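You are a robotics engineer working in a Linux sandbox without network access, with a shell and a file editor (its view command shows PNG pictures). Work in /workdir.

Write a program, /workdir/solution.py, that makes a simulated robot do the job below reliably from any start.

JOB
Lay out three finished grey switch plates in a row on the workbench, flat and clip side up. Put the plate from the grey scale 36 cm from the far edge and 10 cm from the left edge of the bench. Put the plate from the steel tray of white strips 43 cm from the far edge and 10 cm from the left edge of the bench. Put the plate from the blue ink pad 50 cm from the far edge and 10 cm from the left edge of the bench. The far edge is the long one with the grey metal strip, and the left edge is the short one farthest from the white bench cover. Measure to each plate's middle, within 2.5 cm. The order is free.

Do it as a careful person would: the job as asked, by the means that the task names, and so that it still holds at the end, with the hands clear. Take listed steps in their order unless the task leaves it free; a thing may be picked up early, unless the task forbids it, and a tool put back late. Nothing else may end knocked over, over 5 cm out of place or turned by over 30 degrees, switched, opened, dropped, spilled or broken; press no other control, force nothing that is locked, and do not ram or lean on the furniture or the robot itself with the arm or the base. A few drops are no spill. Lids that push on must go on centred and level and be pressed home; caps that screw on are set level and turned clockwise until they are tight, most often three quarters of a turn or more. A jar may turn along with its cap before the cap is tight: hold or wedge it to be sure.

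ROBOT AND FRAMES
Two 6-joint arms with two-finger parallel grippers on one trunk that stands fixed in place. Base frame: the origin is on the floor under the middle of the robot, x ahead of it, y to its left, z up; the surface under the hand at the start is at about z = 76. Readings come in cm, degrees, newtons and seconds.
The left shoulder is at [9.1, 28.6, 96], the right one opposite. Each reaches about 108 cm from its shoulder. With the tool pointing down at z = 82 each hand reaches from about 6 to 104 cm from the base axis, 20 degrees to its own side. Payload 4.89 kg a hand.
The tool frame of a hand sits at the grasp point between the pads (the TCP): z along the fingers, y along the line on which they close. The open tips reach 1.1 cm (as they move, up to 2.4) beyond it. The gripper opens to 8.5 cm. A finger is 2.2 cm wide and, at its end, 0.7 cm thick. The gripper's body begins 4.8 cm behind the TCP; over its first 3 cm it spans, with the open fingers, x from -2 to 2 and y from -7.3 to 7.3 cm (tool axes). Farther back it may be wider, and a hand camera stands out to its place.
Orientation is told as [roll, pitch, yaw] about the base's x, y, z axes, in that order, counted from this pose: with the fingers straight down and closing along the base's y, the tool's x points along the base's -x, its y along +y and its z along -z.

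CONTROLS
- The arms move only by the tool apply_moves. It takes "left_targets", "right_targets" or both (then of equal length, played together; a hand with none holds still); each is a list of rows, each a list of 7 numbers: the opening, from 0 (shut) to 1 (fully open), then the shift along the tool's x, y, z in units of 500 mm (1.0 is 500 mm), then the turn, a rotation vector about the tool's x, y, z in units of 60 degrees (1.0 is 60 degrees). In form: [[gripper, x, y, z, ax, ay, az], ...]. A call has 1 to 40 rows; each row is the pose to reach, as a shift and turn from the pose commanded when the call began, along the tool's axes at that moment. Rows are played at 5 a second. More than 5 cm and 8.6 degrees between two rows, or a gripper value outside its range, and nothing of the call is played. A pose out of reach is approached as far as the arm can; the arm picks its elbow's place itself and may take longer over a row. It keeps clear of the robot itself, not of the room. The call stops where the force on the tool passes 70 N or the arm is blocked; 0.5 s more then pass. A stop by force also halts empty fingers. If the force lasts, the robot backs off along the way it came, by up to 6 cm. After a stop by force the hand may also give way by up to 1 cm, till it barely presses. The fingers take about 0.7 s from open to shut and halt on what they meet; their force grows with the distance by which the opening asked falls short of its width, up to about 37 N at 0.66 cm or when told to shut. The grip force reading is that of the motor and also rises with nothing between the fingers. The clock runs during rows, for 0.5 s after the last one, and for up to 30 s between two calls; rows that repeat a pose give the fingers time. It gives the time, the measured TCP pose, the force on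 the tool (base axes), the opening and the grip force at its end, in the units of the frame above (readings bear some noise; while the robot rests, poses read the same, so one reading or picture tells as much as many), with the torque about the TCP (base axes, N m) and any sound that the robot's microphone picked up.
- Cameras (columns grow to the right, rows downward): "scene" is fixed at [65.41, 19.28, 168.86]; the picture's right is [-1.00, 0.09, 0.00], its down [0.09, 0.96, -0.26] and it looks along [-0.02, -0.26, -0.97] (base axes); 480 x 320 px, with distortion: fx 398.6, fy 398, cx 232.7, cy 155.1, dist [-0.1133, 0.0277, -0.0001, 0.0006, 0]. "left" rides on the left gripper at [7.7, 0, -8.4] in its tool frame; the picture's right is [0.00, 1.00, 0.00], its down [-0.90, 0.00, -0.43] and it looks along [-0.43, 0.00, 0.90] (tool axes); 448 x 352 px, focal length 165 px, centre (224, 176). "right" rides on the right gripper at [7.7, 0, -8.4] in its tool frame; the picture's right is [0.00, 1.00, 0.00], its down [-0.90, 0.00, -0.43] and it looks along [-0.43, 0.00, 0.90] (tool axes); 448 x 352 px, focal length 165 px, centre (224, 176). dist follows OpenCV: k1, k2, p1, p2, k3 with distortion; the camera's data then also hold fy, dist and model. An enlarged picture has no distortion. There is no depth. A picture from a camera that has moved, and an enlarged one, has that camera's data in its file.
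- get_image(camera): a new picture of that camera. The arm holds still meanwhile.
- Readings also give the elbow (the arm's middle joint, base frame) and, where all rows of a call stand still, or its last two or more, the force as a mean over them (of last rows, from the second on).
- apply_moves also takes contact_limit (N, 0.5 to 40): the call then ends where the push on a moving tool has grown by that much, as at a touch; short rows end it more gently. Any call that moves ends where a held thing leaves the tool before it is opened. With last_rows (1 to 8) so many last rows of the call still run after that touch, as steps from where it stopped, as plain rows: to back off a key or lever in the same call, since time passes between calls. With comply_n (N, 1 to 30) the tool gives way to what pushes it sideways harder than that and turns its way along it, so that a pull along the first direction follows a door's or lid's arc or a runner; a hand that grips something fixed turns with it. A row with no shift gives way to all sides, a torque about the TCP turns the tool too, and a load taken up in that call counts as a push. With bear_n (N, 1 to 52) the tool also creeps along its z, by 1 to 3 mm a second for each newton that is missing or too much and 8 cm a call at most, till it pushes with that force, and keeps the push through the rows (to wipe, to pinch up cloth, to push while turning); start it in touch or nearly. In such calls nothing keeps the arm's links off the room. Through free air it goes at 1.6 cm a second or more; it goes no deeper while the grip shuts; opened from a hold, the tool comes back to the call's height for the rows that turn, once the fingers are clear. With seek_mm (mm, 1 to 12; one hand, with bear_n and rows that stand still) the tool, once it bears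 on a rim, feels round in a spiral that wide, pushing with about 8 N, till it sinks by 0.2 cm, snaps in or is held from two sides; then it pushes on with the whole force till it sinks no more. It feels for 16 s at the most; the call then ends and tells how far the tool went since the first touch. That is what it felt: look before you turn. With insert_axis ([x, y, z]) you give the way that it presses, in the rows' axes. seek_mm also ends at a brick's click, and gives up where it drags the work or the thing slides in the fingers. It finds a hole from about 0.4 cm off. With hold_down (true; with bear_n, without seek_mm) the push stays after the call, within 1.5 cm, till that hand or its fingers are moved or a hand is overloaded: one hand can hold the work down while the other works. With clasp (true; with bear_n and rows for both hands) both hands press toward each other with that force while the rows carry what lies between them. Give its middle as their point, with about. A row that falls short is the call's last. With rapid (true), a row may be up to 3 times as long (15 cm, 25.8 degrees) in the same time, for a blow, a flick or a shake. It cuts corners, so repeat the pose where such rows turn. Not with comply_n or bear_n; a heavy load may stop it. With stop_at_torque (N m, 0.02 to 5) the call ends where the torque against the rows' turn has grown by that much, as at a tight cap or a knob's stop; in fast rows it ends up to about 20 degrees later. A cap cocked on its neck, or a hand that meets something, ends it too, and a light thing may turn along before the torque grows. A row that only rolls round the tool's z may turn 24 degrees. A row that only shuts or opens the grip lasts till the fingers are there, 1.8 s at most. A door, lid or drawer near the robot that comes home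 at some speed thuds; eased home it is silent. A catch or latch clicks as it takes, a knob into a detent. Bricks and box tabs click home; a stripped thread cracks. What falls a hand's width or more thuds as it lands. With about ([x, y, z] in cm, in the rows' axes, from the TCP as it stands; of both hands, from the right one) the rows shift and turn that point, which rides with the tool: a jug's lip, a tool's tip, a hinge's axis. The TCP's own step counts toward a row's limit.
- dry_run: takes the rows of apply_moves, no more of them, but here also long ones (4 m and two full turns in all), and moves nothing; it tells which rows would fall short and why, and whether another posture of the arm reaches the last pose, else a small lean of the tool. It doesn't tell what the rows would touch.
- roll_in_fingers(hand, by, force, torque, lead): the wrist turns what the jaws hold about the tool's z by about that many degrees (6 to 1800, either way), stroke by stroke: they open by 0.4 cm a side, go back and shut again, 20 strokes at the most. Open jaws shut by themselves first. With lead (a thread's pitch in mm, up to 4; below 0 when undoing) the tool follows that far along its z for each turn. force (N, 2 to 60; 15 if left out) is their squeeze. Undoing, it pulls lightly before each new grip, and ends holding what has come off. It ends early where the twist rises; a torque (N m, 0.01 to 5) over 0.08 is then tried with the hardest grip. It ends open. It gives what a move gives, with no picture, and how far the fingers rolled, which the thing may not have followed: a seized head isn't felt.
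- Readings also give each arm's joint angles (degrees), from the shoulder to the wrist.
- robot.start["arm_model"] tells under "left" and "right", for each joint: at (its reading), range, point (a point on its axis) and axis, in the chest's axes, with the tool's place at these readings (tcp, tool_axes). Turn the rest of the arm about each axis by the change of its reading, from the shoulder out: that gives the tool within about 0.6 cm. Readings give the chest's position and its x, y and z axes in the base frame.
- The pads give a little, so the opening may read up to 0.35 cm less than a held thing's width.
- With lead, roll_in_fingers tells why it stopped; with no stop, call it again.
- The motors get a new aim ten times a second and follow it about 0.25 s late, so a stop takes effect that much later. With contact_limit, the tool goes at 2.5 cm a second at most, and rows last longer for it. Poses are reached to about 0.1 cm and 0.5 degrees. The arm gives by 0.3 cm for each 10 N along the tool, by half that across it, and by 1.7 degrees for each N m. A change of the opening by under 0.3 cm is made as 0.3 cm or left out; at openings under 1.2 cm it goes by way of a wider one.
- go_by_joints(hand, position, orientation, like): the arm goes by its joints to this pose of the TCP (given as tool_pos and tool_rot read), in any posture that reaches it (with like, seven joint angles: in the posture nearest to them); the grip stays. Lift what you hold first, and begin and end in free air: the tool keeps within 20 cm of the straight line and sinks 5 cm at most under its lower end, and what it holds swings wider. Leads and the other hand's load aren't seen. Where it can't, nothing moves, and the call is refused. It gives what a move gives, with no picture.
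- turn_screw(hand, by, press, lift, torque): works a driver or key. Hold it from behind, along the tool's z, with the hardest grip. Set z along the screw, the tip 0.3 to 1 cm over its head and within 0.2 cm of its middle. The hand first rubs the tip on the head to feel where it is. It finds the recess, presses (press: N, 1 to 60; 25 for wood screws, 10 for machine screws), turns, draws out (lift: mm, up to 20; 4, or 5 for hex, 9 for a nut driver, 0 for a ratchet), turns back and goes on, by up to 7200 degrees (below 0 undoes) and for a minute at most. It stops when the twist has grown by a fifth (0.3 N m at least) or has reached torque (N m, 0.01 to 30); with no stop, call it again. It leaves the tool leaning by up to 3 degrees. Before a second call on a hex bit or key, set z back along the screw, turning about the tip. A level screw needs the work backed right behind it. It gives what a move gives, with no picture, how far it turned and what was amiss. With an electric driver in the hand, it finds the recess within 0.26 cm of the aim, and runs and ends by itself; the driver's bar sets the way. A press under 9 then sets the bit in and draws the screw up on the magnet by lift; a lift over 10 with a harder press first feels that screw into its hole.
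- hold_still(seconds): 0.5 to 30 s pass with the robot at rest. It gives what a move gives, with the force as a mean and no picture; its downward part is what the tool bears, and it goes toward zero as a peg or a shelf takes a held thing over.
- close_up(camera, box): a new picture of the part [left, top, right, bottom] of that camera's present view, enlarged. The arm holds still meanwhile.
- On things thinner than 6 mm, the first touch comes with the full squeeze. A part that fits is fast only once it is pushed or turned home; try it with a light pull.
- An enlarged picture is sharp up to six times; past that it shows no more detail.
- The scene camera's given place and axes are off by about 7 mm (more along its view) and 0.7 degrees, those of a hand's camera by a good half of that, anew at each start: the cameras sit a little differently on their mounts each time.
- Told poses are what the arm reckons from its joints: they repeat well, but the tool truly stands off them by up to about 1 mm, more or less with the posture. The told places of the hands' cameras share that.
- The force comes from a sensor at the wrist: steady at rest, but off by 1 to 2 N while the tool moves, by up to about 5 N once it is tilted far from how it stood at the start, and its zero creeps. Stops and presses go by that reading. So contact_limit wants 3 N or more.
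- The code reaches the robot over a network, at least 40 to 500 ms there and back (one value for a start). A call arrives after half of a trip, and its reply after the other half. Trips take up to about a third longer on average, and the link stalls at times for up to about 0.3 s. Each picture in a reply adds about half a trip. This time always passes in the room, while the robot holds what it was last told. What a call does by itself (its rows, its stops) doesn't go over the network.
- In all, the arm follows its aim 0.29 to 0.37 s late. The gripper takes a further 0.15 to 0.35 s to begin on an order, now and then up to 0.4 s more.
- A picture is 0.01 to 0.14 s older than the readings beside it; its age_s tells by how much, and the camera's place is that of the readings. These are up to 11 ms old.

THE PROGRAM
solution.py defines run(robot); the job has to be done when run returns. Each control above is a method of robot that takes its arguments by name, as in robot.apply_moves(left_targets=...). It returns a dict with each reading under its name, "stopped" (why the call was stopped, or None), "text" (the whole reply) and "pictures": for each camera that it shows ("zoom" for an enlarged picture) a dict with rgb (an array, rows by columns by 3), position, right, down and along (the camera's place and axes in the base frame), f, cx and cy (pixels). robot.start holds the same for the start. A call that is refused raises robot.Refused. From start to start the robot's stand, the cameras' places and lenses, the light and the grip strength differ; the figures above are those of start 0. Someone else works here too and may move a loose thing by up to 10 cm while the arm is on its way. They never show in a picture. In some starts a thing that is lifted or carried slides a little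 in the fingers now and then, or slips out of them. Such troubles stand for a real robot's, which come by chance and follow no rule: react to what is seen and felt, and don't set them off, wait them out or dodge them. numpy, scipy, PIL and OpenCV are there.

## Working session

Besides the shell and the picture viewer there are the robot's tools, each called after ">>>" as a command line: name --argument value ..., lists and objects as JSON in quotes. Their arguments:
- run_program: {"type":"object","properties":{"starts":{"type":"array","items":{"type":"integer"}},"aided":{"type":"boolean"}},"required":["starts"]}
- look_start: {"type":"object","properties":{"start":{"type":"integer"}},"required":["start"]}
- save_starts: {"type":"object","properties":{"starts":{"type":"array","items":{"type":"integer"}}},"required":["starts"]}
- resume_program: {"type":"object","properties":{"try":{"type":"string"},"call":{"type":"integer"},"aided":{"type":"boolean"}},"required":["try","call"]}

Start 0 reads:
time_s: 0.0
left_tool_pos: [60.99, 40.97, 102.7]
left_tool_rot: [0.0, 0.0, 0.0]
left_ft_force: [0.0, 0.0, 0.0]
left_moment: [0.0, 0.0, 0.0]
left_opening: 8.53
left_gripper_force: 0.2
left_joint angles: [-13.0, 7.8, 0.0, 98.8, 106.7, 90.0, -13.0]
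left_elbow: [11.81, 42.61, 138.09]
right_tool_pos: [53.69, -15.82, 99.76]
right_tool_rot: [0.0, 0.1, 0.2]
right_ft_force: [0.0, 0.0, 0.0]
right_moment: [0.0, 0.0, 0.0]
right_opening: 8.53
right_gripper_force: 0.0
right_joint angles: [14.5, 8.4, 0.0, 102.7, 111.0, 90.0, 14.3]
right_elbow: [11.8, -39.8, 137.99]
chest position: [0.0, -0.01, 96.0]
chest axes: [[1.0, 0.0, 0.0], [0.0, 1.0, 0.0], [0.0, 0.0, 1.0]]
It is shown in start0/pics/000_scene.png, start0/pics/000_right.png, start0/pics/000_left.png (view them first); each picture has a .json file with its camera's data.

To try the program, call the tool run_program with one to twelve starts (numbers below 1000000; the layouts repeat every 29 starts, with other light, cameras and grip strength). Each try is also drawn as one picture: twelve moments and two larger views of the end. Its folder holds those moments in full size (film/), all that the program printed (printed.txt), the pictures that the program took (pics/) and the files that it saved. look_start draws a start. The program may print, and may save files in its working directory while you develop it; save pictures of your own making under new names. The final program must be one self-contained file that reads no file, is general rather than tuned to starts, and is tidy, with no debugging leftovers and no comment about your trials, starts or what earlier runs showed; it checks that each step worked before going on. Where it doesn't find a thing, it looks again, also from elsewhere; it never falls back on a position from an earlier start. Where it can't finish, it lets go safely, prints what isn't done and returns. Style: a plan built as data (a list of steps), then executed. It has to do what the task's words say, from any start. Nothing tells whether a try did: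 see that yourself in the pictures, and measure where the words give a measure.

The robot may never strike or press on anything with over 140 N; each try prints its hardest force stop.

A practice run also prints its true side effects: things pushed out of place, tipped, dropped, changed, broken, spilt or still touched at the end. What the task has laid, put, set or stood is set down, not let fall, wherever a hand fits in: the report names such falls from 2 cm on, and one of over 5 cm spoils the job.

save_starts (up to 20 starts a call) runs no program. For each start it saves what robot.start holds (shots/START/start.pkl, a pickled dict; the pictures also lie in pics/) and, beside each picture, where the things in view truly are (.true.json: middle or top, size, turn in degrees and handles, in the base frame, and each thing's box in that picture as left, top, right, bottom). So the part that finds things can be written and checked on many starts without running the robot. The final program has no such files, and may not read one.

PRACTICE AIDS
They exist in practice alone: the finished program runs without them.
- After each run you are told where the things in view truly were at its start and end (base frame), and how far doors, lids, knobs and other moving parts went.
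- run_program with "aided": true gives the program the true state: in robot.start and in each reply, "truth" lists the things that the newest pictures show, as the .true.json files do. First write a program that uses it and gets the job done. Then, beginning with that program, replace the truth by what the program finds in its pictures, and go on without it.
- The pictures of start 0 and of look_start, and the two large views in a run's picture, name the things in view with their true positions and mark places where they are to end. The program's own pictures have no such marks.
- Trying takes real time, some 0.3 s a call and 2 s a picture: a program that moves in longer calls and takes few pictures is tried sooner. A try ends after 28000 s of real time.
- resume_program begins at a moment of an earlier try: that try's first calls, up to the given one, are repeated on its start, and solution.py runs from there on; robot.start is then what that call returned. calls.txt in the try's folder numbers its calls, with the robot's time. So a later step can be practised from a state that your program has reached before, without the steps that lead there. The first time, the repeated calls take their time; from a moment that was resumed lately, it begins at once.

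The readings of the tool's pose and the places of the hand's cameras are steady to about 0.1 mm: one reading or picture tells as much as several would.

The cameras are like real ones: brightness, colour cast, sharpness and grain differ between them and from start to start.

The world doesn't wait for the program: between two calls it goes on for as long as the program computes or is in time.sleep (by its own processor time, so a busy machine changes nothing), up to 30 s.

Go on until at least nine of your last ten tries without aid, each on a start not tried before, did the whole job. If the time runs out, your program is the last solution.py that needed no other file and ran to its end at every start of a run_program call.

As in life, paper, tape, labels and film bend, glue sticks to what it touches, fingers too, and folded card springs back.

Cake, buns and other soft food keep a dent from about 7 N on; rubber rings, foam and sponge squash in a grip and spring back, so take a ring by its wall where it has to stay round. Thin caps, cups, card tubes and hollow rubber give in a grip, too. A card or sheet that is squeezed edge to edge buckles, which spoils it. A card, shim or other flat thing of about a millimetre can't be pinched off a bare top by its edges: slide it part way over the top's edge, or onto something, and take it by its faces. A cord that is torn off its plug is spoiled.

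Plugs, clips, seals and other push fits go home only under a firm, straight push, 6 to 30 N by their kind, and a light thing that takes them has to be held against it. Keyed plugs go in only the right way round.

```bash
cd /workdir; ls -laR . | head -50; for f in start0/pics/*.json; do echo $f; cat $f; echo; done; python3 -c "import cv2, scipy, numpy; print(cv2.__version__, scipy.__version__, numpy.__version__)"; nproc
```

```text
.:
total 16
drwxr-xr-x  4 agent agent 4096 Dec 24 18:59 .
drwxr-xr-x 22 root  root  4096 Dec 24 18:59 ..
drwxr-xr-x  2 agent agent 4096 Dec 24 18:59 pics
drwxr-xr-x  3 agent agent 4096 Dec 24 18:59 start0

./pics:
total 8
drwxr-xr-x 2 agent agent 4096 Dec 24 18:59 .
drwxr-xr-x 4 agent agent 4096 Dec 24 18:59 ..

./start0:
total 12
drwxr-xr-x 3 agent agent 4096 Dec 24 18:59 .
drwxr-xr-x 4 agent agent 4096 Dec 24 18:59 ..
drwxr-xr-x 2 agent agent 4096 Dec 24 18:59 pics

./start0/pics:
total 664
drwxr-xr-x 2 agent agent   4096 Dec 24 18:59 .
drwxr-xr-x 3 agent agent   4096 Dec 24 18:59 ..
-rw-r--r-- 1 agent agent    190 Jan  1  1970 000_left.json
-rw-r--r-- 1 agent agent 195662 Jan  1  1970 000_left.png
-rw-r--r-- 1 agent agent    193 Jan  1  1970 000_right.json
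-rw-r--r-- 1 agent agent 223623 Jan  1  1970 000_right.png
-rw-r--r-- 1 agent agent    275 Jan  1  1970 000_scene.json
-rw-r--r-- 1 agent agent 237335 Jan  1  1970 000_scene.png
start0/pics/000_left.json
{"position": [53.39, 41.0, 111.12], "right": [-0.0007, 1.0, 0.0015], "down": [0.9026, -0.0, 0.4304], "along": [0.4304, 0.0017, -0.9026], "f": 165.1, "cx": 224.0, "cy": 176.0, "age_s": 0.035}
start0/pics/000_right.json
{"position": [46.01, -15.79, 108.23], "right": [-0.0037, 1.0, 0.0015], "down": [0.9034, 0.0027, 0.4288], "along": [0.4288, 0.003, -0.9034], "f": 165.1, "cx": 224.0, "cy": 176.0, "age_s": 0.041}
start0/pics/000_scene.json
{"position": [65.41, 19.28, 168.86], "right": [-0.9961, 0.0883, 0.0], "down": [0.0853, 0.9625, -0.2575], "along": [-0.0227, -0.2565, -0.9663], "f": 398.6, "cx": 232.7, "cy": 155.1, "fy": 398.0, "dist": [-0.1133, 0.0277, -0.0001, 0.0006, 0], "model": "radial", "age_s": 0.041}
4.12.0 1.16.1 2.3.5
2
```

View /workdir/start0/pics/000_scene.png

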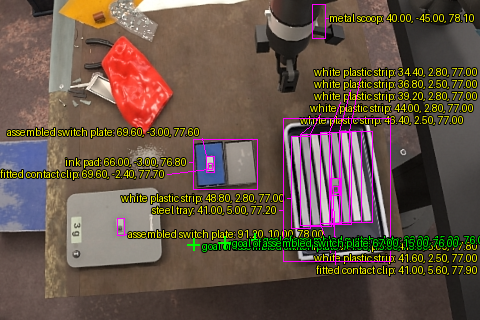

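View /workdir/start0/pics/000_right.png

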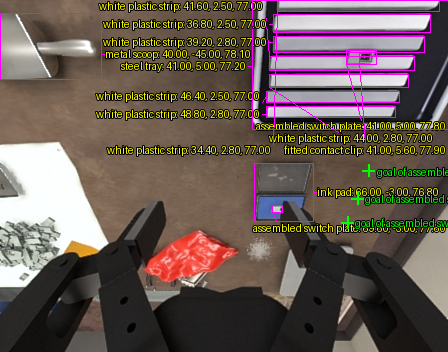

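View /workdir/start0/pics/000_left.png

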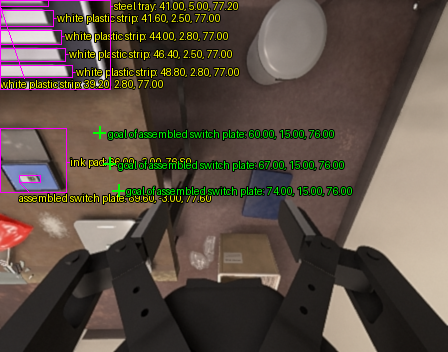

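>>> save_starts --starts '[0,1,2,3,4,5,6,7,8,9,10,11,12,13,14,15,16,17,18,19]'

```text
shots/0: start.pkl, pics/000_scene.true.json, pics/000_right.true.json, pics/000_left.true.json
shots/1: start.pkl, pics/000_scene.true.json, pics/000_right.true.json, pics/000_left.true.json
shots/2: start.pkl, pics/000_scene.true.json, pics/000_right.true.json, pics/000_left.true.json
shots/3: start.pkl, pics/000_scene.true.json, pics/000_right.true.json, pics/000_left.true.json
shots/4: start.pkl, pics/000_scene.true.json, pics/000_right.true.json, pics/000_left.true.json
shots/5: start.pkl, pics/000_scene.true.json, pics/000_right.true.json, pics/000_left.true.json
shots/6: start.pkl, pics/000_scene.true.json, pics/000_right.true.json, pics/000_left.true.json
shots/7: start.pkl, pics/000_scene.true.json, pics/000_right.true.json, pics/000_left.true.json
shots/8: start.pkl, pics/000_scene.true.json, pics/000_right.true.json, pics/000_left.true.json
shots/9: start.pkl, pics/000_scene.true.json, pics/000_right.true.json, pics/000_left.true.json
shots/10: start.pkl, pics/000_scene.true.json, pics/000_right.true.json, pics/000_left.true.json
shots/11: start.pkl, pics/000_scene.true.json, pics/000_right.true.json, pics/000_left.true.json
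shots/12: start.pkl, pics/000_scene.true.json, pics/000_right.true.json, pics/000_left.true.json
shots/13: start.pkl, pics/000_scene.true.json, pics/000_right.true.json, pics/000_left.true.json
shots/14: start.pkl, pics/000_scene.true.json, pics/000_right.true.json, pics/000_left.true.json
shots/15: start.pkl, pics/000_scene.true.json, pics/000_right.true.json, pics/000_left.true.json
shots/16: start.pkl, pics/000_scene.true.json, pics/000_right.true.json, pics/000_left.true.json
shots/17: start.pkl, pics/000_scene.true.json, pics/000_right.true.json, pics/000_left.true.json
shots/18: start.pkl, pics/000_scene.true.json, pics/000_right.true.json, pics/000_left.true.json
shots/19: start.pkl, pics/000_scene.true.json, pics/000_right.true.json, pics/000_left.true.json
```

>>> save_starts --starts '[20,21,22,23,24,25,26,27,28,29,30,31,32,33,34,35,36,37,38,39]'

```text
shots/20: start.pkl, pics/000_scene.true.json, pics/000_right.true.json, pics/000_left.true.json
shots/21: start.pkl, pics/000_scene.true.json, pics/000_right.true.json, pics/000_left.true.json
shots/22: start.pkl, pics/000_scene.true.json, pics/000_right.true.json, pics/000_left.true.json
shots/23: start.pkl, pics/000_scene.true.json, pics/000_right.true.json, pics/000_left.true.json
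shots/24: start.pkl, pics/000_scene.true.json, pics/000_right.true.json, pics/000_left.true.json
shots/25: start.pkl, pics/000_scene.true.json, pics/000_right.true.json, pics/000_left.true.json
shots/26: start.pkl, pics/000_scene.true.json, pics/000_right.true.json, pics/000_left.true.json
shots/27: start.pkl, pics/000_scene.true.json, pics/000_right.true.json, pics/000_left.true.json
shots/28: start.pkl, pics/000_scene.true.json, pics/000_right.true.json, pics/000_left.true.json
shots/29: start.pkl, pics/000_scene.true.json, pics/000_right.true.json, pics/000_left.true.json
shots/30: start.pkl, pics/000_scene.true.json, pics/000_right.true.json, pics/000_left.true.json
shots/31: start.pkl, pics/000_scene.true.json, pics/000_right.true.json, pics/000_left.true.json
shots/32: start.pkl, pics/000_scene.true.json, pics/000_right.true.json, pics/000_left.true.json
shots/33: start.pkl, pics/000_scene.true.json, pics/000_right.true.json, pics/000_left.true.json
shots/34: start.pkl, pics/000_scene.true.json, pics/000_right.true.json, pics/000_left.true.json
shots/35: start.pkl, pics/000_scene.true.json, pics/000_right.true.json, pics/000_left.true.json
shots/36: start.pkl, pics/000_scene.true.json, pics/000_right.true.json, pics/000_left.true.json
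shots/37: start.pkl, pics/000_scene.true.json, pics/000_right.true.json, pics/000_left.true.json
shots/38: start.pkl, pics/000_scene.true.json, pics/000_right.true.json, pics/000_left.true.json
shots/39: start.pkl, pics/000_scene.true.json, pics/000_right.true.json, pics/000_left.true.json
```

```bash
cd /workdir; ls shots/0 shots/0/pics; cat shots/0/pics/000_scene.true.json; echo; python3 -c "
import pickle
d=pickle.load(open('shots/0/start.pkl','rb'))
for k,v in d.items():
    if k=='pictures':
        for c,p in v.items(): print(c,{a:(b if a!='rgb' else b.shape) for a,b in p.items()})
    else: print(k,repr(v))
"
```

```text
shots/0:
pics
start.pkl

shots/0/pics:
000_left.json
000_left.png
000_left.true.json
000_right.json
000_right.png
000_right.true.json
000_scene.json
000_scene.png
000_scene.true.json
{"time_s": 0.0, "things": [{"name": "assembled switch plate", "centre": [91.2, 10.0, 78.0], "size": [3.7, 1.7, 0.5], "yaw": 90.0, "tilt": 0, "foot_top_z": [77.8, 78.3], "box": [117, 218, 124, 235]}, {"name": "workbench", "top": [80.0, -73.0, 76.0], "size": [186.0, 50.0], "yaw": 90.0}, {"name": "assembled switch plate", "centre": [69.6, -3.0, 77.6], "size": [3.7, 1.7, 0.5], "yaw": 90.0, "tilt": 0, "foot_top_z": [77.4, 77.9], "box": [206, 156, 214, 172]}, {"name": "assembled switch plate", "centre": [41.0, 5.0, 77.8], "size": [3.7, 1.7, 0.5], "yaw": 90.0, "tilt": 0, "foot_top_z": [77.6, 78.1], "box": [330, 178, 340, 195]}, {"name": "white plastic strip", "centre": [48.8, 2.8, 77.0], "size": [1.7, 22.0, 1.2], "yaw": 180.0, "tilt": 0, "foot_top_z": [76.4, 77.6], "box": [291, 136, 310, 228]}, {"name": "ink pad", "centre": [66.0, -3.0, 76.8], "size": [11.0, 14.4, 1.6], "yaw": 90.0, "tilt": 0, "foot_top_z": [76.0, 77.6], "box": [193, 139, 257, 189]}, {"name": "white plastic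 strip", "centre": [46.4, 2.5, 77.0], "size": [1.7, 22.0, 1.2], "yaw": 180.0, "tilt": 0, "foot_top_z": [76.4, 77.6], "box": [300, 134, 320, 225]}, {"name": "fitted contact clip", "centre": [69.6, -2.4, 77.7], "size": [1.4, 0.8, 0.3], "yaw": 90.0, "tilt": 0, "foot_top_z": [77.6, 77.8], "box": [208, 163, 212, 169]}, {"name": "white plastic strip", "centre": [44.0, 2.8, 77.0], "size": [1.7, 22.0, 1.2], "yaw": 180.0, "tilt": 0, "foot_top_z": [76.4, 77.6], "box": [310, 134, 331, 226]}, {"name": "white plastic strip", "centre": [41.6, 2.5, 77.0], "size": [1.7, 22.0, 1.2], "yaw": 180.0, "tilt": 0, "foot_top_z": [76.4, 77.6], "box": [320, 132, 341, 223]}, {"name": "white plastic strip", "centre": [39.2, 2.8, 77.0], "size": [1.7, 22.0, 1.2], "yaw": 180.0, "tilt": 0, "foot_top_z": [76.4, 77.6], "box": [329, 132, 351, 224]}, {"name": "fitted contact clip", "centre": [41.0, 5.6, 77.9], "size": [1.4, 0.8, 0.3], "yaw": 90.0, "tilt": 0, "foot_top_z": [77.8, 78.0], "box": [333, 186, 338, 192]}, {"name": "steel tray", "centre": [41.0, 5.0, 77.2], "size": [20.0, 31.0, 2.4], "yaw": 180.0, "tilt": 0, "foot_top_z": [76.0, 78.4], "box": [283, 118, 390, 261]}, {"name": "white plastic strip", "centre": [36.8, 2.5, 77.0], "size": [1.7, 22.0, 1.2], "yaw": 180.0, "tilt": 0, "foot_top_z": [76.4, 77.6], "box": [339, 131, 361, 222]}, {"name": "white plastic strip", "centre": [34.4, 2.8, 77.0], "size": [1.7, 22.0, 1.2], "yaw": 180.0, "tilt": 0, "foot_top_z": [76.4, 77.6], "box": [349, 131, 372, 222]}, {"name": "metal scoop", "centre": [40.0, -45.0, 78.1], "size": [21.9, 7.5, 4.1], "yaw": 90.0, "tilt": 0, "foot_top_z": [76.0, 80.1], "handles": [[39.9, -38.5, 78.5]], "box": [312, 4, 325, 38]}]}
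stopped None
text 'time_s: 0.0\nleft_tool_pos: [60.99, 40.97, 102.7]\nleft_tool_rot: [0.0, 0.0, 0.0]\nleft_ft_force: [0.0, 0.0, 0.0]\nleft_moment: [0.0, 0.0, 0.0]\nleft_opening: 8.53\nleft_gripper_force: 0.2\nleft_joint angles: [-13.0, 7.8, 0.0, 98.8, 106.7, 90.0, -13.0]\nleft_elbow: [11.81, 42.61, 138.09]\nright_tool_pos: [53.69, -15.82, 99.76]\nright_tool_rot: [0.0, 0.1, 0.2]\nright_ft_force: [0.0, 0.0, 0.0]\nright_moment: [0.0, 0.0, 0.0]\nright_opening: 8.53\nright_gripper_force: 0.0\nright_joint angles: [14.5, 8.4, 0.0, 102.7, 111.0, 90.0, 14.3]\nright_elbow: [11.8, -39.8, 137.99]\nchest position: [0.0, -0.01, 96.0]\nchest axes: [[1.0, 0.0, 0.0], [0.0, 1.0, 0.0], [0.0, 0.0, 1.0]]'
time_s 0.0
left_tool_pos [60.99, 40.97, 102.7]
left_tool_rot [0.0, 0.0, 0.0]
left_ft_force [0.0, 0.0, 0.0]
left_moment [0.0, 0.0, 0.0]
left_opening 8.53
left_gripper_force 0.2
left_joint angles [-13.0, 7.8, 0.0, 98.8, 106.7, 90.0, -13.0]
left_elbow [11.81, 42.61, 138.09]
right_tool_pos [53.69, -15.82, 99.76]
right_tool_rot [0.0, 0.1, 0.2]
right_ft_force [0.0, 0.0, 0.0]
right_moment [0.0, 0.0, 0.0]
right_opening 8.53
right_gripper_force 0.0
right_joint angles [14.5, 8.4, 0.0, 102.7, 111.0, 90.0, 14.3]
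right_elbow [11.8, -39.8, 137.99]
chest position [0.0, -0.01, 96.0]
chest axes [[1.0, 0.0, 0.0], [0.0, 1.0, 0.0], [0.0, 0.0, 1.0]]
scene {'position': array([ 65.41,  19.28, 168.86]), 'right': array([-0.9961,  0.0883,  0.    ]), 'down': array([ 0.0853,  0.9625, -0.2575]), 'along': array([-0.0227, -0.2565, -0.9663]), 'f': 398.6, 'cx': 232.7, 'cy': 155.1, 'fy': 398.0, 'dist': array([-1.133e-01,  2.770e-02, -1.000e-04,  6.000e-04,  0.000e+00]), 'model': 'radial', 'age_s': 0.041, 'rgb': (320, 480, 3)}
right {'position': array([ 46.01, -15.79, 108.23]), 'right': array([-0.0037,  1.    ,  0.0015]), 'down': array([0.9034, 0.0027, 0.4288]), 'along': array([ 0.4288,  0.003 , -0.9034]), 'f': 165.1, 'cx': 224.0, 'cy': 176.0, 'age_s': 0.041, 'rgb': (352, 448, 3)}
left {'position': array([ 53.39,  41.  , 111.12]), 'right': array([-7.0e-04,  1.0e+00,  1.5e-03]), 'down': array([ 0.9026, -0.    ,  0.4304]), 'along': array([ 0.4304,  0.0017, -0.9026]), 'f': 165.1, 'cx': 224.0, 'cy': 176.0, 'age_s': 0.035, 'rgb': (352, 448, 3)}
arm_model {'left': {'at': [-13.04, 7.8, 0.0, 98.81, 106.65, 90.0, -13.05], 'range': [[-170.0, 170.0], [-95.0, 112.0], [0.0, 0.0], [2.0, 164.0], [-66.0, 273.0], [-170.0, 170.0], [-175.0, 175.0]], 'point': [[6.0, 42.0, 0.0], [9.11, 28.56, 0.0], [9.11, 28.56, 0.0], [11.78, 42.62, 42.11], [48.37, 51.1, 30.9], [51.24, 38.73, 30.9], [60.99, 40.98, 20.91]], 'axis': [[0.0, 0.0, -1.0], [-0.2257, 0.9742, 0.0], [0.0, 0.0, 0.0], [-0.2257, 0.9742, 0.0], [0.2257, -0.9742, 0.0], [0.9742, 0.2257, 0.0006], [-0.0006, -0.0002, 1.0]], 'slides': [False, False, False, False, False, False, False], 'tcp': [61.0, 40.99, 6.7], 'tool_axes': [[-1.0, 0.0001, -0.0006], [0.0001, 1.0, 0.0002], [0.0006, 0.0002, -1.0]]}, 'right': {'at': [14.49, 8.35, 0.0, 102.68, 110.97, 89.97, 14.32], 'range': [[-170.0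, 170.0], [-95.0, 112.0], [0.0, 0.0], [2.0, 164.0], [-66.0, 273.0], [-170.0, 170.0], [-175.0, 175.0]], 'point': [[6.0, -42.0, 0.0], [2.55, -28.64, 0.0], [2.55, -28.64, 0.0], [11.8, -39.78, 42.05], [47.23, -30.62, 27.98], [44.05, -18.33, 27.98], [53.72, -15.82, 17.97]], 'axis': [[0.0, 0.0, 1.0], [-0.2502, 0.9682, 0.0], [0.0, 0.0, 0.0], [-0.2502, 0.9682, 0.0], [0.2502, -0.9682, 0.0], [-0.9682, -0.2502, 0.001], [-0.0011, 0.0003, -1.0]], 'slides': [False, False, False, False, False, False, False], 'tcp': [53.71, -15.82, 3.77], 'tool_axes': [[-1.0, -0.0029, 0.0011], [-0.0029, 1.0, 0.0003], [-0.0011, 0.0003, -1.0]]}}
```

```bash
cd /workdir; mkdir -p dev; cat > dev/common.py <<'EOF'
import pickle, json, numpy as np, cv2
def load(s):
    return pickle.load(open(f'/workdir/shots/{s}/start.pkl','rb'))
def truth(s):
    out={}
    for c in ('scene','right','left'):
        for t in json.load(open(f'/workdir/shots/{s}/pics/000_{c}.true.json'))['things']:
            k=(t['name'],tuple(t.get('centre',t.get('top'))))
            out.setdefault(k,t)
    return list(out.values())
def save(name,rgb):
    cv2.imwrite(name,cv2.cvtColor(np.ascontiguousarray(rgb),cv2.COLOR_RGB2BGR))
def grid(ims,n):
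    h=max(i.shape[0] for i in ims); w=max(i.shape[1] for i in ims)
    rows=(len(ims)+n-1)//n
    G=np.zeros((rows*h,n*w,3),np.uint8)
    for k,i in enumerate(ims):
        G[k//n*h:k//n*h+i.shape[0],k%n*w:k%n*w+i.shape[1]]=i
    return G
EOF
cd dev; python3 -c "
from common import *
d=load(0)
save('a.png',cv2.resize(d['pictures']['scene']['rgb'],None,fx=3,fy=3,interpolation=cv2.INTER_CUBIC))
ims=[]
for s in range(16):
    i=load(s)['pictures']['scene']['rgb'].copy(); cv2.putText(i,str(s),(5,20),0,0.7,(255,255,0),2); ims.append(i)
save('b.png',grid(ims,4))
for s in range(40):
    d=load(s); T=truth(s)
    print(s,'L',d['left_tool_pos'],'R',d['right_tool_pos'],'cam',d['pictures']['scene']['position'],d['pictures']['scene']['along'],d['pictures']['scene']['f'])
    print('    ',[(t['name'][:9],t.get('centre',t.get('top')),t['yaw']) for t in T if t['name'] in('assembled switch plate','workbench','ink pad','steel tray')])
print(set(t['name'] for s in range(40) for t in truth(s)))
"
```

```text
0 L [60.99, 40.97, 102.7] R [53.69, -15.82, 99.76] cam [ 65.41  19.28 168.86] [-0.0227 -0.2565 -0.9663] 398.6
     [('assembled', [91.2, 10.0, 78.0], 90.0), ('workbench', [80.0, -73.0, 76.0], 90.0), ('assembled', [69.6, -3.0, 77.6], 90.0), ('assembled', [41.0, 5.0, 77.8], 90.0), ('ink pad', [66.0, -3.0, 76.8], 90.0), ('steel tra', [41.0, 5.0, 77.2], 180.0)]
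1 L [63.16, 38.96, 103.0] R [54.49, -13.03, 100.69] cam [ 48.38  23.07 169.07] [ 0.1365 -0.2408 -0.9609] 398.6
     [('assembled', [86.2, 5.0, 78.0], 90.0), ('assembled', [64.6, -8.0, 77.6], 90.0), ('assembled', [36.0, 0.0, 77.8], 90.0), ('ink pad', [61.0, -8.0, 76.8], 90.0), ('steel tra', [36.0, 0.0, 77.2], 180.0)]
2 L [64.91, 26.22, 97.72] R [53.86, -15.69, 106.37] cam [ 74.06   7.12 168.24] [-0.1002 -0.0861 -0.9912] 347.7
     [('assembled', [91.2, 5.0, 78.0], 90.0), ('workbench', [80.0, -78.0, 76.0], 90.0), ('assembled', [69.6, -8.0, 77.6], 90.0), ('assembled', [41.0, 0.0, 77.8], 90.0), ('ink pad', [66.0, -8.0, 76.8], 90.0), ('steel tra', [41.0, 0.0, 77.2], 180.0)]
3 L [58.52, 33.88, 96.49] R [54.16, -14.29, 96.59] cam [ 76.66  -7.69 165.71] [-0.1673  0.2446 -0.9551] 398.6
     [('assembled', [91.2, 10.0, 78.0], 90.0), ('assembled', [69.6, -3.0, 77.6], 90.0), ('assembled', [41.0, 5.0, 77.8], 90.0), ('ink pad', [66.0, -3.0, 76.8], 90.0), ('steel tra', [41.0, 5.0, 77.2], 180.0)]
4 L [52.86, 30.17, 100.08] R [53.73, -15.78, 102.41] cam [ 74.15   3.01 167.44] [-0.1978  0.0283 -0.9798] 294.3
     [('assembled', [86.2, 5.0, 78.0], 90.0), ('workbench', [75.0, -78.0, 76.0], 90.0), ('assembled', [64.6, -8.0, 77.6], 90.0), ('assembled', [36.0, 0.0, 77.8], 90.0), ('ink pad', [61.0, -8.0, 76.8], 90.0), ('steel tra', [36.0, 0.0, 77.2], 180.0)]
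5 L [69.56, 30.48, 101.56] R [66.87, -24.62, 100.98] cam [ 42.76   5.23 166.  ] [ 0.2806 -0.0222 -0.9596] 285.3
     [('assembled', [91.2, 5.0, 78.0], 90.0), ('assembled', [69.6, -8.0, 77.6], 90.0), ('assembled', [41.0, 0.0, 77.8], 90.0), ('ink pad', [66.0, -8.0, 76.8], 90.0)]
6 L [49.98, 37.13, 106.69] R [60.79, -17.96, 100.74] cam [ 75.75   4.15 169.52] [-0.1778  0.0521 -0.9827] 291.9
     [('assembled', [91.2, 10.0, 78.0], 90.0), ('workbench', [80.0, -73.0, 76.0], 90.0), ('assembled', [69.6, -3.0, 77.6], 90.0), ('assembled', [41.0, 5.0, 77.8], 90.0), ('ink pad', [66.0, -3.0, 76.8], 90.0), ('steel tra', [41.0, 5.0, 77.2], -180.0)]
7 L [65.38, 26.42, 106.28] R [52.98, -18.32, 104.03] cam [ 57.65  -4.84 168.41] [ 0.0274  0.183  -0.9827] 392.3
     [('assembled', [86.2, 5.0, 78.0], 90.0), ('workbench', [75.0, -78.0, 76.0], 90.0), ('assembled', [64.6, -8.0, 77.6], 90.0), ('assembled', [36.0, 0.0, 77.8], 90.0), ('ink pad', [61.0, -8.0, 76.8], 90.0), ('steel tra', [36.0, 0.0, 77.2], 180.0)]
8 L [71.12, 37.29, 98.59] R [67.48, -25.84, 100.83] cam [ 82.94  -1.2  167.18] [-0.2277  0.1458 -0.9628] 344.3
     [('assembled', [91.2, 5.0, 78.0], 90.0), ('workbench', [80.0, -78.0, 76.0], 90.0), ('assembled', [69.6, -8.0, 77.6], 90.0), ('assembled', [41.0, 0.0, 77.8], 90.0), ('ink pad', [66.0, -8.0, 76.8], 90.0)]
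9 L [59.5, 30.29, 101.5] R [52.54, -19.6, 105.64] cam [ 64.7   10.58 168.8 ] [-0.0176 -0.0965 -0.9952] 398.6
     [('assembled', [91.2, 10.0, 78.0], 90.0), ('workbench', [80.0, -73.0, 76.0], 90.0), ('assembled', [69.6, -3.0, 77.6], 90.0), ('assembled', [41.0, 5.0, 77.8], 90.0), ('ink pad', [66.0, -3.0, 76.8], 90.0), ('steel tra', [41.0, 5.0, 77.2], 180.0)]
10 L [67.2, 28.34, 105.43] R [68.83, -16.2, 97.64] cam [ 21.65  10.14 197.69] [ 0.3478 -0.0231 -0.9373] 398.6
     [('assembled', [86.2, 5.0, 78.0], 90.0), ('workbench', [75.0, -78.0, 76.0], 90.0), ('assembled', [64.6, -8.0, 77.6], 90.0), ('assembled', [36.0, 0.0, 77.8], 90.0), ('ink pad', [61.0, -8.0, 76.8], 90.0)]
11 L [54.38, 26.91, 103.7] R [62.95, -28.72, 101.76] cam [ 39.63  -8.46 164.96] [ 0.3399  0.0144 -0.9403] 286.4
     [('assembled', [91.2, 5.0, 78.0], 90.0), ('workbench', [80.0, -78.0, 76.0], 90.0), ('assembled', [69.6, -8.0, 77.6], 90.0), ('assembled', [41.0, 0.0, 77.8], 90.0), ('ink pad', [66.0, -8.0, 76.8], 90.0), ('steel tra', [41.0, 0.0, 77.2], 180.0)]
12 L [50.16, 34.32, 106.21] R [62.03, -13.5, 96.39] cam [ 86.    17.03 165.27] [-0.2969 -0.0441 -0.9539] 307.4
     [('assembled', [91.2, 10.0, 78.0], 90.0), ('assembled', [69.6, -3.0, 77.6], 90.0), ('assembled', [41.0, 5.0, 77.8], 90.0), ('ink pad', [66.0, -3.0, 76.8], 90.0), ('steel tra', [41.0, 5.0, 77.2], -180.0)]
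13 L [69.52, 37.7, 97.55] R [52.38, -19.89, 106.23] cam [ 74.94  -5.92 166.19] [-0.2405  0.034  -0.9701] 285.4
     [('assembled', [86.2, 5.0, 78.0], 90.0), ('workbench', [75.0, -78.0, 76.0], 90.0), ('assembled', [64.6, -8.0, 77.6], 90.0), ('assembled', [36.0, 0.0, 77.8], 90.0), ('ink pad', [61.0, -8.0, 76.8], 90.0), ('steel tra', [36.0, 0.0, 77.2], 180.0)]
14 L [69.07, 32.27, 99.42] R [62.91, -15.98, 104.32] cam [ 40.24   0.51 165.29] [ 0.323   0.0738 -0.9435] 300.2
     [('assembled', [91.2, 5.0, 78.0], 90.0), ('assembled', [69.6, -8.0, 77.6], 90.0), ('assembled', [41.0, 0.0, 77.8], 90.0), ('ink pad', [66.0, -8.0, 76.8], 90.0), ('steel tra', [41.0, 0.0, 77.2], 180.0)]
15 L [56.28, 40.54, 102.57] R [54.8, -12.18, 104.11] cam [ 33.24   8.61 162.95] [ 0.4032  0.0786 -0.9118] 305.0
     [('assembled', [91.2, 10.0, 78.0], 90.0), ('workbench', [80.0, -73.0, 76.0], 90.0), ('assembled', [69.6, -3.0, 77.6], 90.0), ('assembled', [41.0, 5.0, 77.8], 90.0), ('ink pad', [66.0, -3.0, 76.8], 90.0), ('steel tra', [41.0, 5.0, 77.2], 180.0)]
16 L [66.62, 31.55, 96.11] R [68.98, -27.89, 100.94] cam [ 31.16 -10.86 163.4 ] [ 0.4084  0.1169 -0.9053] 313.5
     [('assembled', [86.2, 5.0, 78.0], 90.0), ('assembled', [64.6, -8.0, 77.6], 90.0), ('assembled', [36.0, 0.0, 77.8], 90.0), ('ink pad', [61.0, -8.0, 76.8], 90.0)]
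17 L [67.53, 39.91, 100.06] R [54.85, -25.08, 98.47] cam [ 78.02   8.31 169.71] [-0.1748  0.0011 -0.9846] 301.3
     [('assembled', [91.2, 5.0, 78.0], 90.0), ('workbench', [80.0, -78.0, 76.0], 90.0), ('assembled', [69.6, -8.0, 77.6], 90.0), ('assembled', [41.0, 0.0, 77.8], 90.0), ('ink pad', [66.0, -8.0, 76.8], 90.0), ('steel tra', [41.0, 0.0, 77.2], 180.0)]
18 L [57.18, 27.76, 100.37] R [58.19, -14.99, 106.71] cam [ 34.87   1.94 163.16] [ 0.3986  0.055  -0.9155] 300.5
     [('assembled', [91.2, 10.0, 78.0], 90.0), ('workbench', [80.0, -73.0, 76.0], 90.0), ('assembled', [69.6, -3.0, 77.6], 90.0), ('assembled', [41.0, 5.0, 77.8], 90.0), ('ink pad', [66.0, -3.0, 76.8], 90.0), ('steel tra', [41.0, 5.0, 77.2], 180.0)]
19 L [61.46, 29.08, 100.93] R [64.44, -16.22, 104.75] cam [ 43.69  12.87 167.37] [ 0.1688 -0.1548 -0.9734] 336.4
     [('assembled', [86.2, 5.0, 78.0], 90.0), ('assembled', [64.6, -8.0, 77.6], 90.0), ('assembled', [36.0, 0.0, 77.8], 90.0), ('ink pad', [61.0, -8.0, 76.8], 90.0), ('steel tra', [36.0, 0.0, 77.2], 180.0)]
20 L [62.54, 28.07, 104.81] R [61.15, -28.13, 99.31] cam [ 85.35 -12.31 164.86] [-0.3146  0.1558 -0.9364] 329.0
     [('assembled', [91.2, 5.0, 78.0], 90.0), ('workbench', [80.0, -78.0, 76.0], 90.0), ('assembled', [69.6, -8.0, 77.6], 90.0), ('assembled', [41.0, 0.0, 77.8], 90.0), ('ink pad', [66.0, -8.0, 76.8], 90.0), ('steel tra', [41.0, 0.0, 77.2], 180.0)]
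21 L [63.52, 39.13, 106.75] R [54.07, -14.59, 100.96] cam [ 90.66   2.35 163.48] [-0.3421  0.1097 -0.9332] 319.1
     [('assembled', [91.2, 10.0, 78.0], 90.0), ('workbench', [80.0, -73.0, 76.0], 90.0), ('assembled', [69.6, -3.0, 77.6], 90.0), ('assembled', [41.0, 5.0, 77.8], 90.0), ('ink pad', [66.0, -3.0, 76.8], 90.0), ('steel tra', [41.0, 5.0, 77.2], 180.0)]
22 L [53.55, 28.21, 98.76] R [54.39, -13.51, 96.41] cam [ 66.4   21.93 167.4 ] [-0.1092 -0.2842 -0.9525] 398.6
     [('assembled', [86.2, 5.0, 78.0], 90.0), ('assembled', [64.6, -8.0, 77.6], 90.0), ('assembled', [36.0, 0.0, 77.8], 90.0), ('ink pad', [61.0, -8.0, 76.8], 90.0), ('steel tra', [36.0, 0.0, 77.2], 180.0)]
23 L [62.41, 30.73, 97.09] R [61.53, -21.88, 103.45] cam [ 72.85 -12.25 166.52] [-0.0866  0.2326 -0.9687] 398.6
     [('assembled', [91.2, 5.0, 78.0], 90.0), ('workbench', [80.0, -78.0, 76.0], 90.0), ('assembled', [69.6, -8.0, 77.6], 90.0), ('assembled', [41.0, 0.0, 77.8], 90.0), ('ink pad', [66.0, -8.0, 76.8], 90.0), ('steel tra', [41.0, 0.0, 77.2], 180.0)]
24 L [63.56, 35.49, 103.56] R [60.51, -17.82, 99.43] cam [ 64.15  22.98 168.1 ] [ 0.0013 -0.3066 -0.9518] 398.6
     [('assembled', [91.2, 5.0, 78.0], 90.0), ('assembled', [69.6, -8.0, 77.6], 90.0), ('assembled', [41.0, 0.0, 77.8], 90.0), ('ink pad', [66.0, -8.0, 76.8], 90.0), ('steel tra', [41.0, 0.0, 77.2], -180.0)]
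25 L [56.96, 30.63, 106.15] R [68.37, -27.09, 106.14] cam [ 48.26  -3.79 167.69] [ 0.2358  0.0831 -0.9682] 307.3
     [('assembled', [91.2, 5.0, 78.0], 90.0), ('workbench', [80.0, -78.0, 76.0], 90.0), ('assembled', [69.6, -8.0, 77.6], 90.0), ('assembled', [41.0, 0.0, 77.8], 90.0), ('ink pad', [66.0, -8.0, 76.8], 90.0)]
26 L [63.39, 27.41, 97.48] R [53.5, -16.68, 102.54] cam [ 70.01  -3.25 168.24] [-0.087  0.142 -0.986] 398.6
     [('assembled', [91.2, 5.0, 78.0], 90.0), ('workbench', [80.0, -78.0, 76.0], 90.0), ('assembled', [69.6, -8.0, 77.6], 90.0), ('assembled', [41.0, 0.0, 77.8], 90.0), ('ink pad', [66.0, -8.0, 76.8], 90.0), ('steel tra', [41.0, 0.0, 77.2], 180.0)]
27 L [69.09, 34.62, 105.77] R [70.96, -31.52, 102.88] cam [ 56.57   2.68 172.61] [ 0.0738 -0.0363 -0.9966] 303.8
     [('assembled', [91.2, 5.0, 78.0], 90.0), ('workbench', [80.0, -78.0, 76.0], 90.0), ('assembled', [69.6, -8.0, 77.6], 90.0), ('assembled', [41.0, 0.0, 77.8], 90.0), ('ink pad', [66.0, -8.0, 76.8], 90.0)]
28 L [57.8, 29.78, 102.32] R [60.58, -27.28, 104.44] cam [ 78.28   6.05 167.39] [-0.1836  0.0611 -0.9811] 286.8
     [('assembled', [91.2, 5.0, 78.0], 90.0), ('workbench', [80.0, -78.0, 76.0], 90.0), ('assembled', [69.6, -8.0, 77.6], 90.0), ('assembled', [41.0, 0.0, 77.8], 90.0), ('ink pad', [66.0, -8.0, 76.8], 90.0), ('steel tra', [41.0, 0.0, 77.2], 180.0)]
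29 L [69.77, 40.49, 103.89] R [54.15, -14.44, 101.75] cam [ 54.58  13.31 168.7 ] [ 0.0944 -0.1057 -0.9899] 359.4
     [('assembled', [91.2, 10.0, 78.0], 90.0), ('workbench', [80.0, -73.0, 76.0], 90.0), ('assembled', [69.6, -3.0, 77.6], 90.0), ('assembled', [41.0, 5.0, 77.8], 90.0), ('ink pad', [66.0, -3.0, 76.8], 90.0), ('steel tra', [41.0, 5.0, 77.2], 180.0)]
30 L [52.73, 28.63, 101.4] R [69.93, -21.77, 98.93] cam [ 17.96  12.22 195.88] [ 0.3803 -0.0654 -0.9226] 398.6
     [('assembled', [86.2, 5.0, 78.0], 90.0), ('assembled', [64.6, -8.0, 77.6], 90.0), ('assembled', [36.0, 0.0, 77.8], 90.0), ('ink pad', [61.0, -8.0, 76.8], 90.0)]
31 L [63.86, 40.62, 104.1] R [62.09, -17.45, 98.19] cam [ 82.6   13.15 167.61] [-0.2285 -0.1123 -0.967 ] 342.6
     [('assembled', [91.2, 5.0, 78.0], 90.0), ('assembled', [69.6, -8.0, 77.6], 90.0), ('assembled', [41.0, 0.0, 77.8], 90.0), ('ink pad', [66.0, -8.0, 76.8], 90.0), ('steel tra', [41.0, 0.0, 77.2], -180.0)]
32 L [58.67, 37.54, 105.1] R [57.18, -19.86, 102.64] cam [ 89.49  -5.   162.98] [-0.3527  0.1377 -0.9256] 321.3
     [('assembled', [91.2, 10.0, 78.0], 90.0), ('workbench', [80.0, -73.0, 76.0], 90.0), ('assembled', [69.6, -3.0, 77.6], 90.0), ('assembled', [41.0, 5.0, 77.8], 90.0), ('ink pad', [66.0, -3.0, 76.8], 90.0), ('steel tra', [41.0, 5.0, 77.2], 180.0)]
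33 L [54.45, 28.05, 99.64] R [63.85, -24.62, 99.25] cam [ 62.75 -10.92 167.78] [-0.0232  0.1873 -0.982 ] 398.6
     [('assembled', [86.2, 5.0, 78.0], 90.0), ('assembled', [64.6, -8.0, 77.6], 90.0), ('assembled', [36.0, 0.0, 77.8], 90.0), ('ink pad', [61.0, -8.0, 76.8], 90.0), ('steel tra', [36.0, 0.0, 77.2], 180.0)]
34 L [66.79, 28.96, 100.45] R [65.07, -25.78, 106.73] cam [ 61.3   -6.92 168.46] [ 0.0418  0.1974 -0.9794] 397.6
     [('assembled', [91.2, 5.0, 78.0], 90.0), ('workbench', [80.0, -78.0, 76.0], 90.0), ('assembled', [69.6, -8.0, 77.6], 90.0), ('assembled', [41.0, 0.0, 77.8], 90.0), ('ink pad', [66.0, -8.0, 76.8], 90.0)]
35 L [57.08, 31.8, 105.97] R [68.67, -22.39, 100.16] cam [ 89.7   -4.53 163.85] [-0.3522  0.1099 -0.9295] 321.3
     [('assembled', [91.2, 10.0, 78.0], 90.0), ('assembled', [69.6, -3.0, 77.6], 90.0), ('assembled', [41.0, 5.0, 77.8], 90.0), ('ink pad', [66.0, -3.0, 76.8], 90.0)]
36 L [53.54, 29.14, 102.21] R [61.06, -24.56, 99.05] cam [ 31.2   12.12 163.18] [ 0.3637 -0.1075 -0.9253] 295.5
     [('assembled', [86.2, 5.0, 78.0], 90.0), ('assembled', [64.6, -8.0, 77.6], 90.0), ('assembled', [36.0, 0.0, 77.8], 90.0), ('ink pad', [61.0, -8.0, 76.8], 90.0), ('steel tra', [36.0, 0.0, 77.2], 180.0)]
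37 L [61.41, 36.91, 96.73] R [60.83, -14.89, 101.76] cam [ 47.12   4.78 167.82] [ 0.1924 -0.0699 -0.9788] 290.7
     [('assembled', [91.2, 5.0, 78.0], 90.0), ('workbench', [80.0, -78.0, 76.0], 90.0), ('assembled', [69.6, -8.0, 77.6], 90.0), ('assembled', [41.0, 0.0, 77.8], 90.0), ('ink pad', [66.0, -8.0, 76.8], 90.0), ('steel tra', [41.0, 0.0, 77.2], 180.0)]
38 L [57.23, 38.41, 102.28] R [54.44, -13.3, 103.45] cam [ 88.92   8.97 164.76] [-0.3245  0.0287 -0.9454] 312.2
     [('assembled', [91.2, 10.0, 78.0], 90.0), ('workbench', [80.0, -73.0, 76.0], 90.0), ('assembled', [69.6, -3.0, 77.6], 90.0), ('assembled', [41.0, 5.0, 77.8], 90.0), ('ink pad', [66.0, -3.0, 76.8], 90.0), ('steel tra', [41.0, 5.0, 77.2], 180.0)]
39 L [61.13, 33.52, 106.15] R [56.18, -24.73, 98.3] cam [ 47.09  -0.5  168.11] [ 0.1684  0.0974 -0.9809] 323.0
     [('assembled', [86.2, 5.0, 78.0], 90.0), ('assembled', [64.6, -8.0, 77.6], 90.0), ('assembled', [36.0, 0.0, 77.8], 90.0), ('ink pad', [61.0, -8.0, 76.8], 90.0), ('steel tra', [36.0, 0.0, 77.2], 180.0)]
{'workbench', 'metal scoop', 'digital scale tare button', 'contact clip', 'amber tape roll', 'white plastic strip', 'red plastic bag', 'plastic sprue', 'digital scale', 'pliers handle', 'moulded switch plate', 'ink pad', 'assembled switch plate', 'small parts tin', 'flat-nose pliers', 'bag of contact clips', 'steel tray', 'fitted contact clip'}
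```

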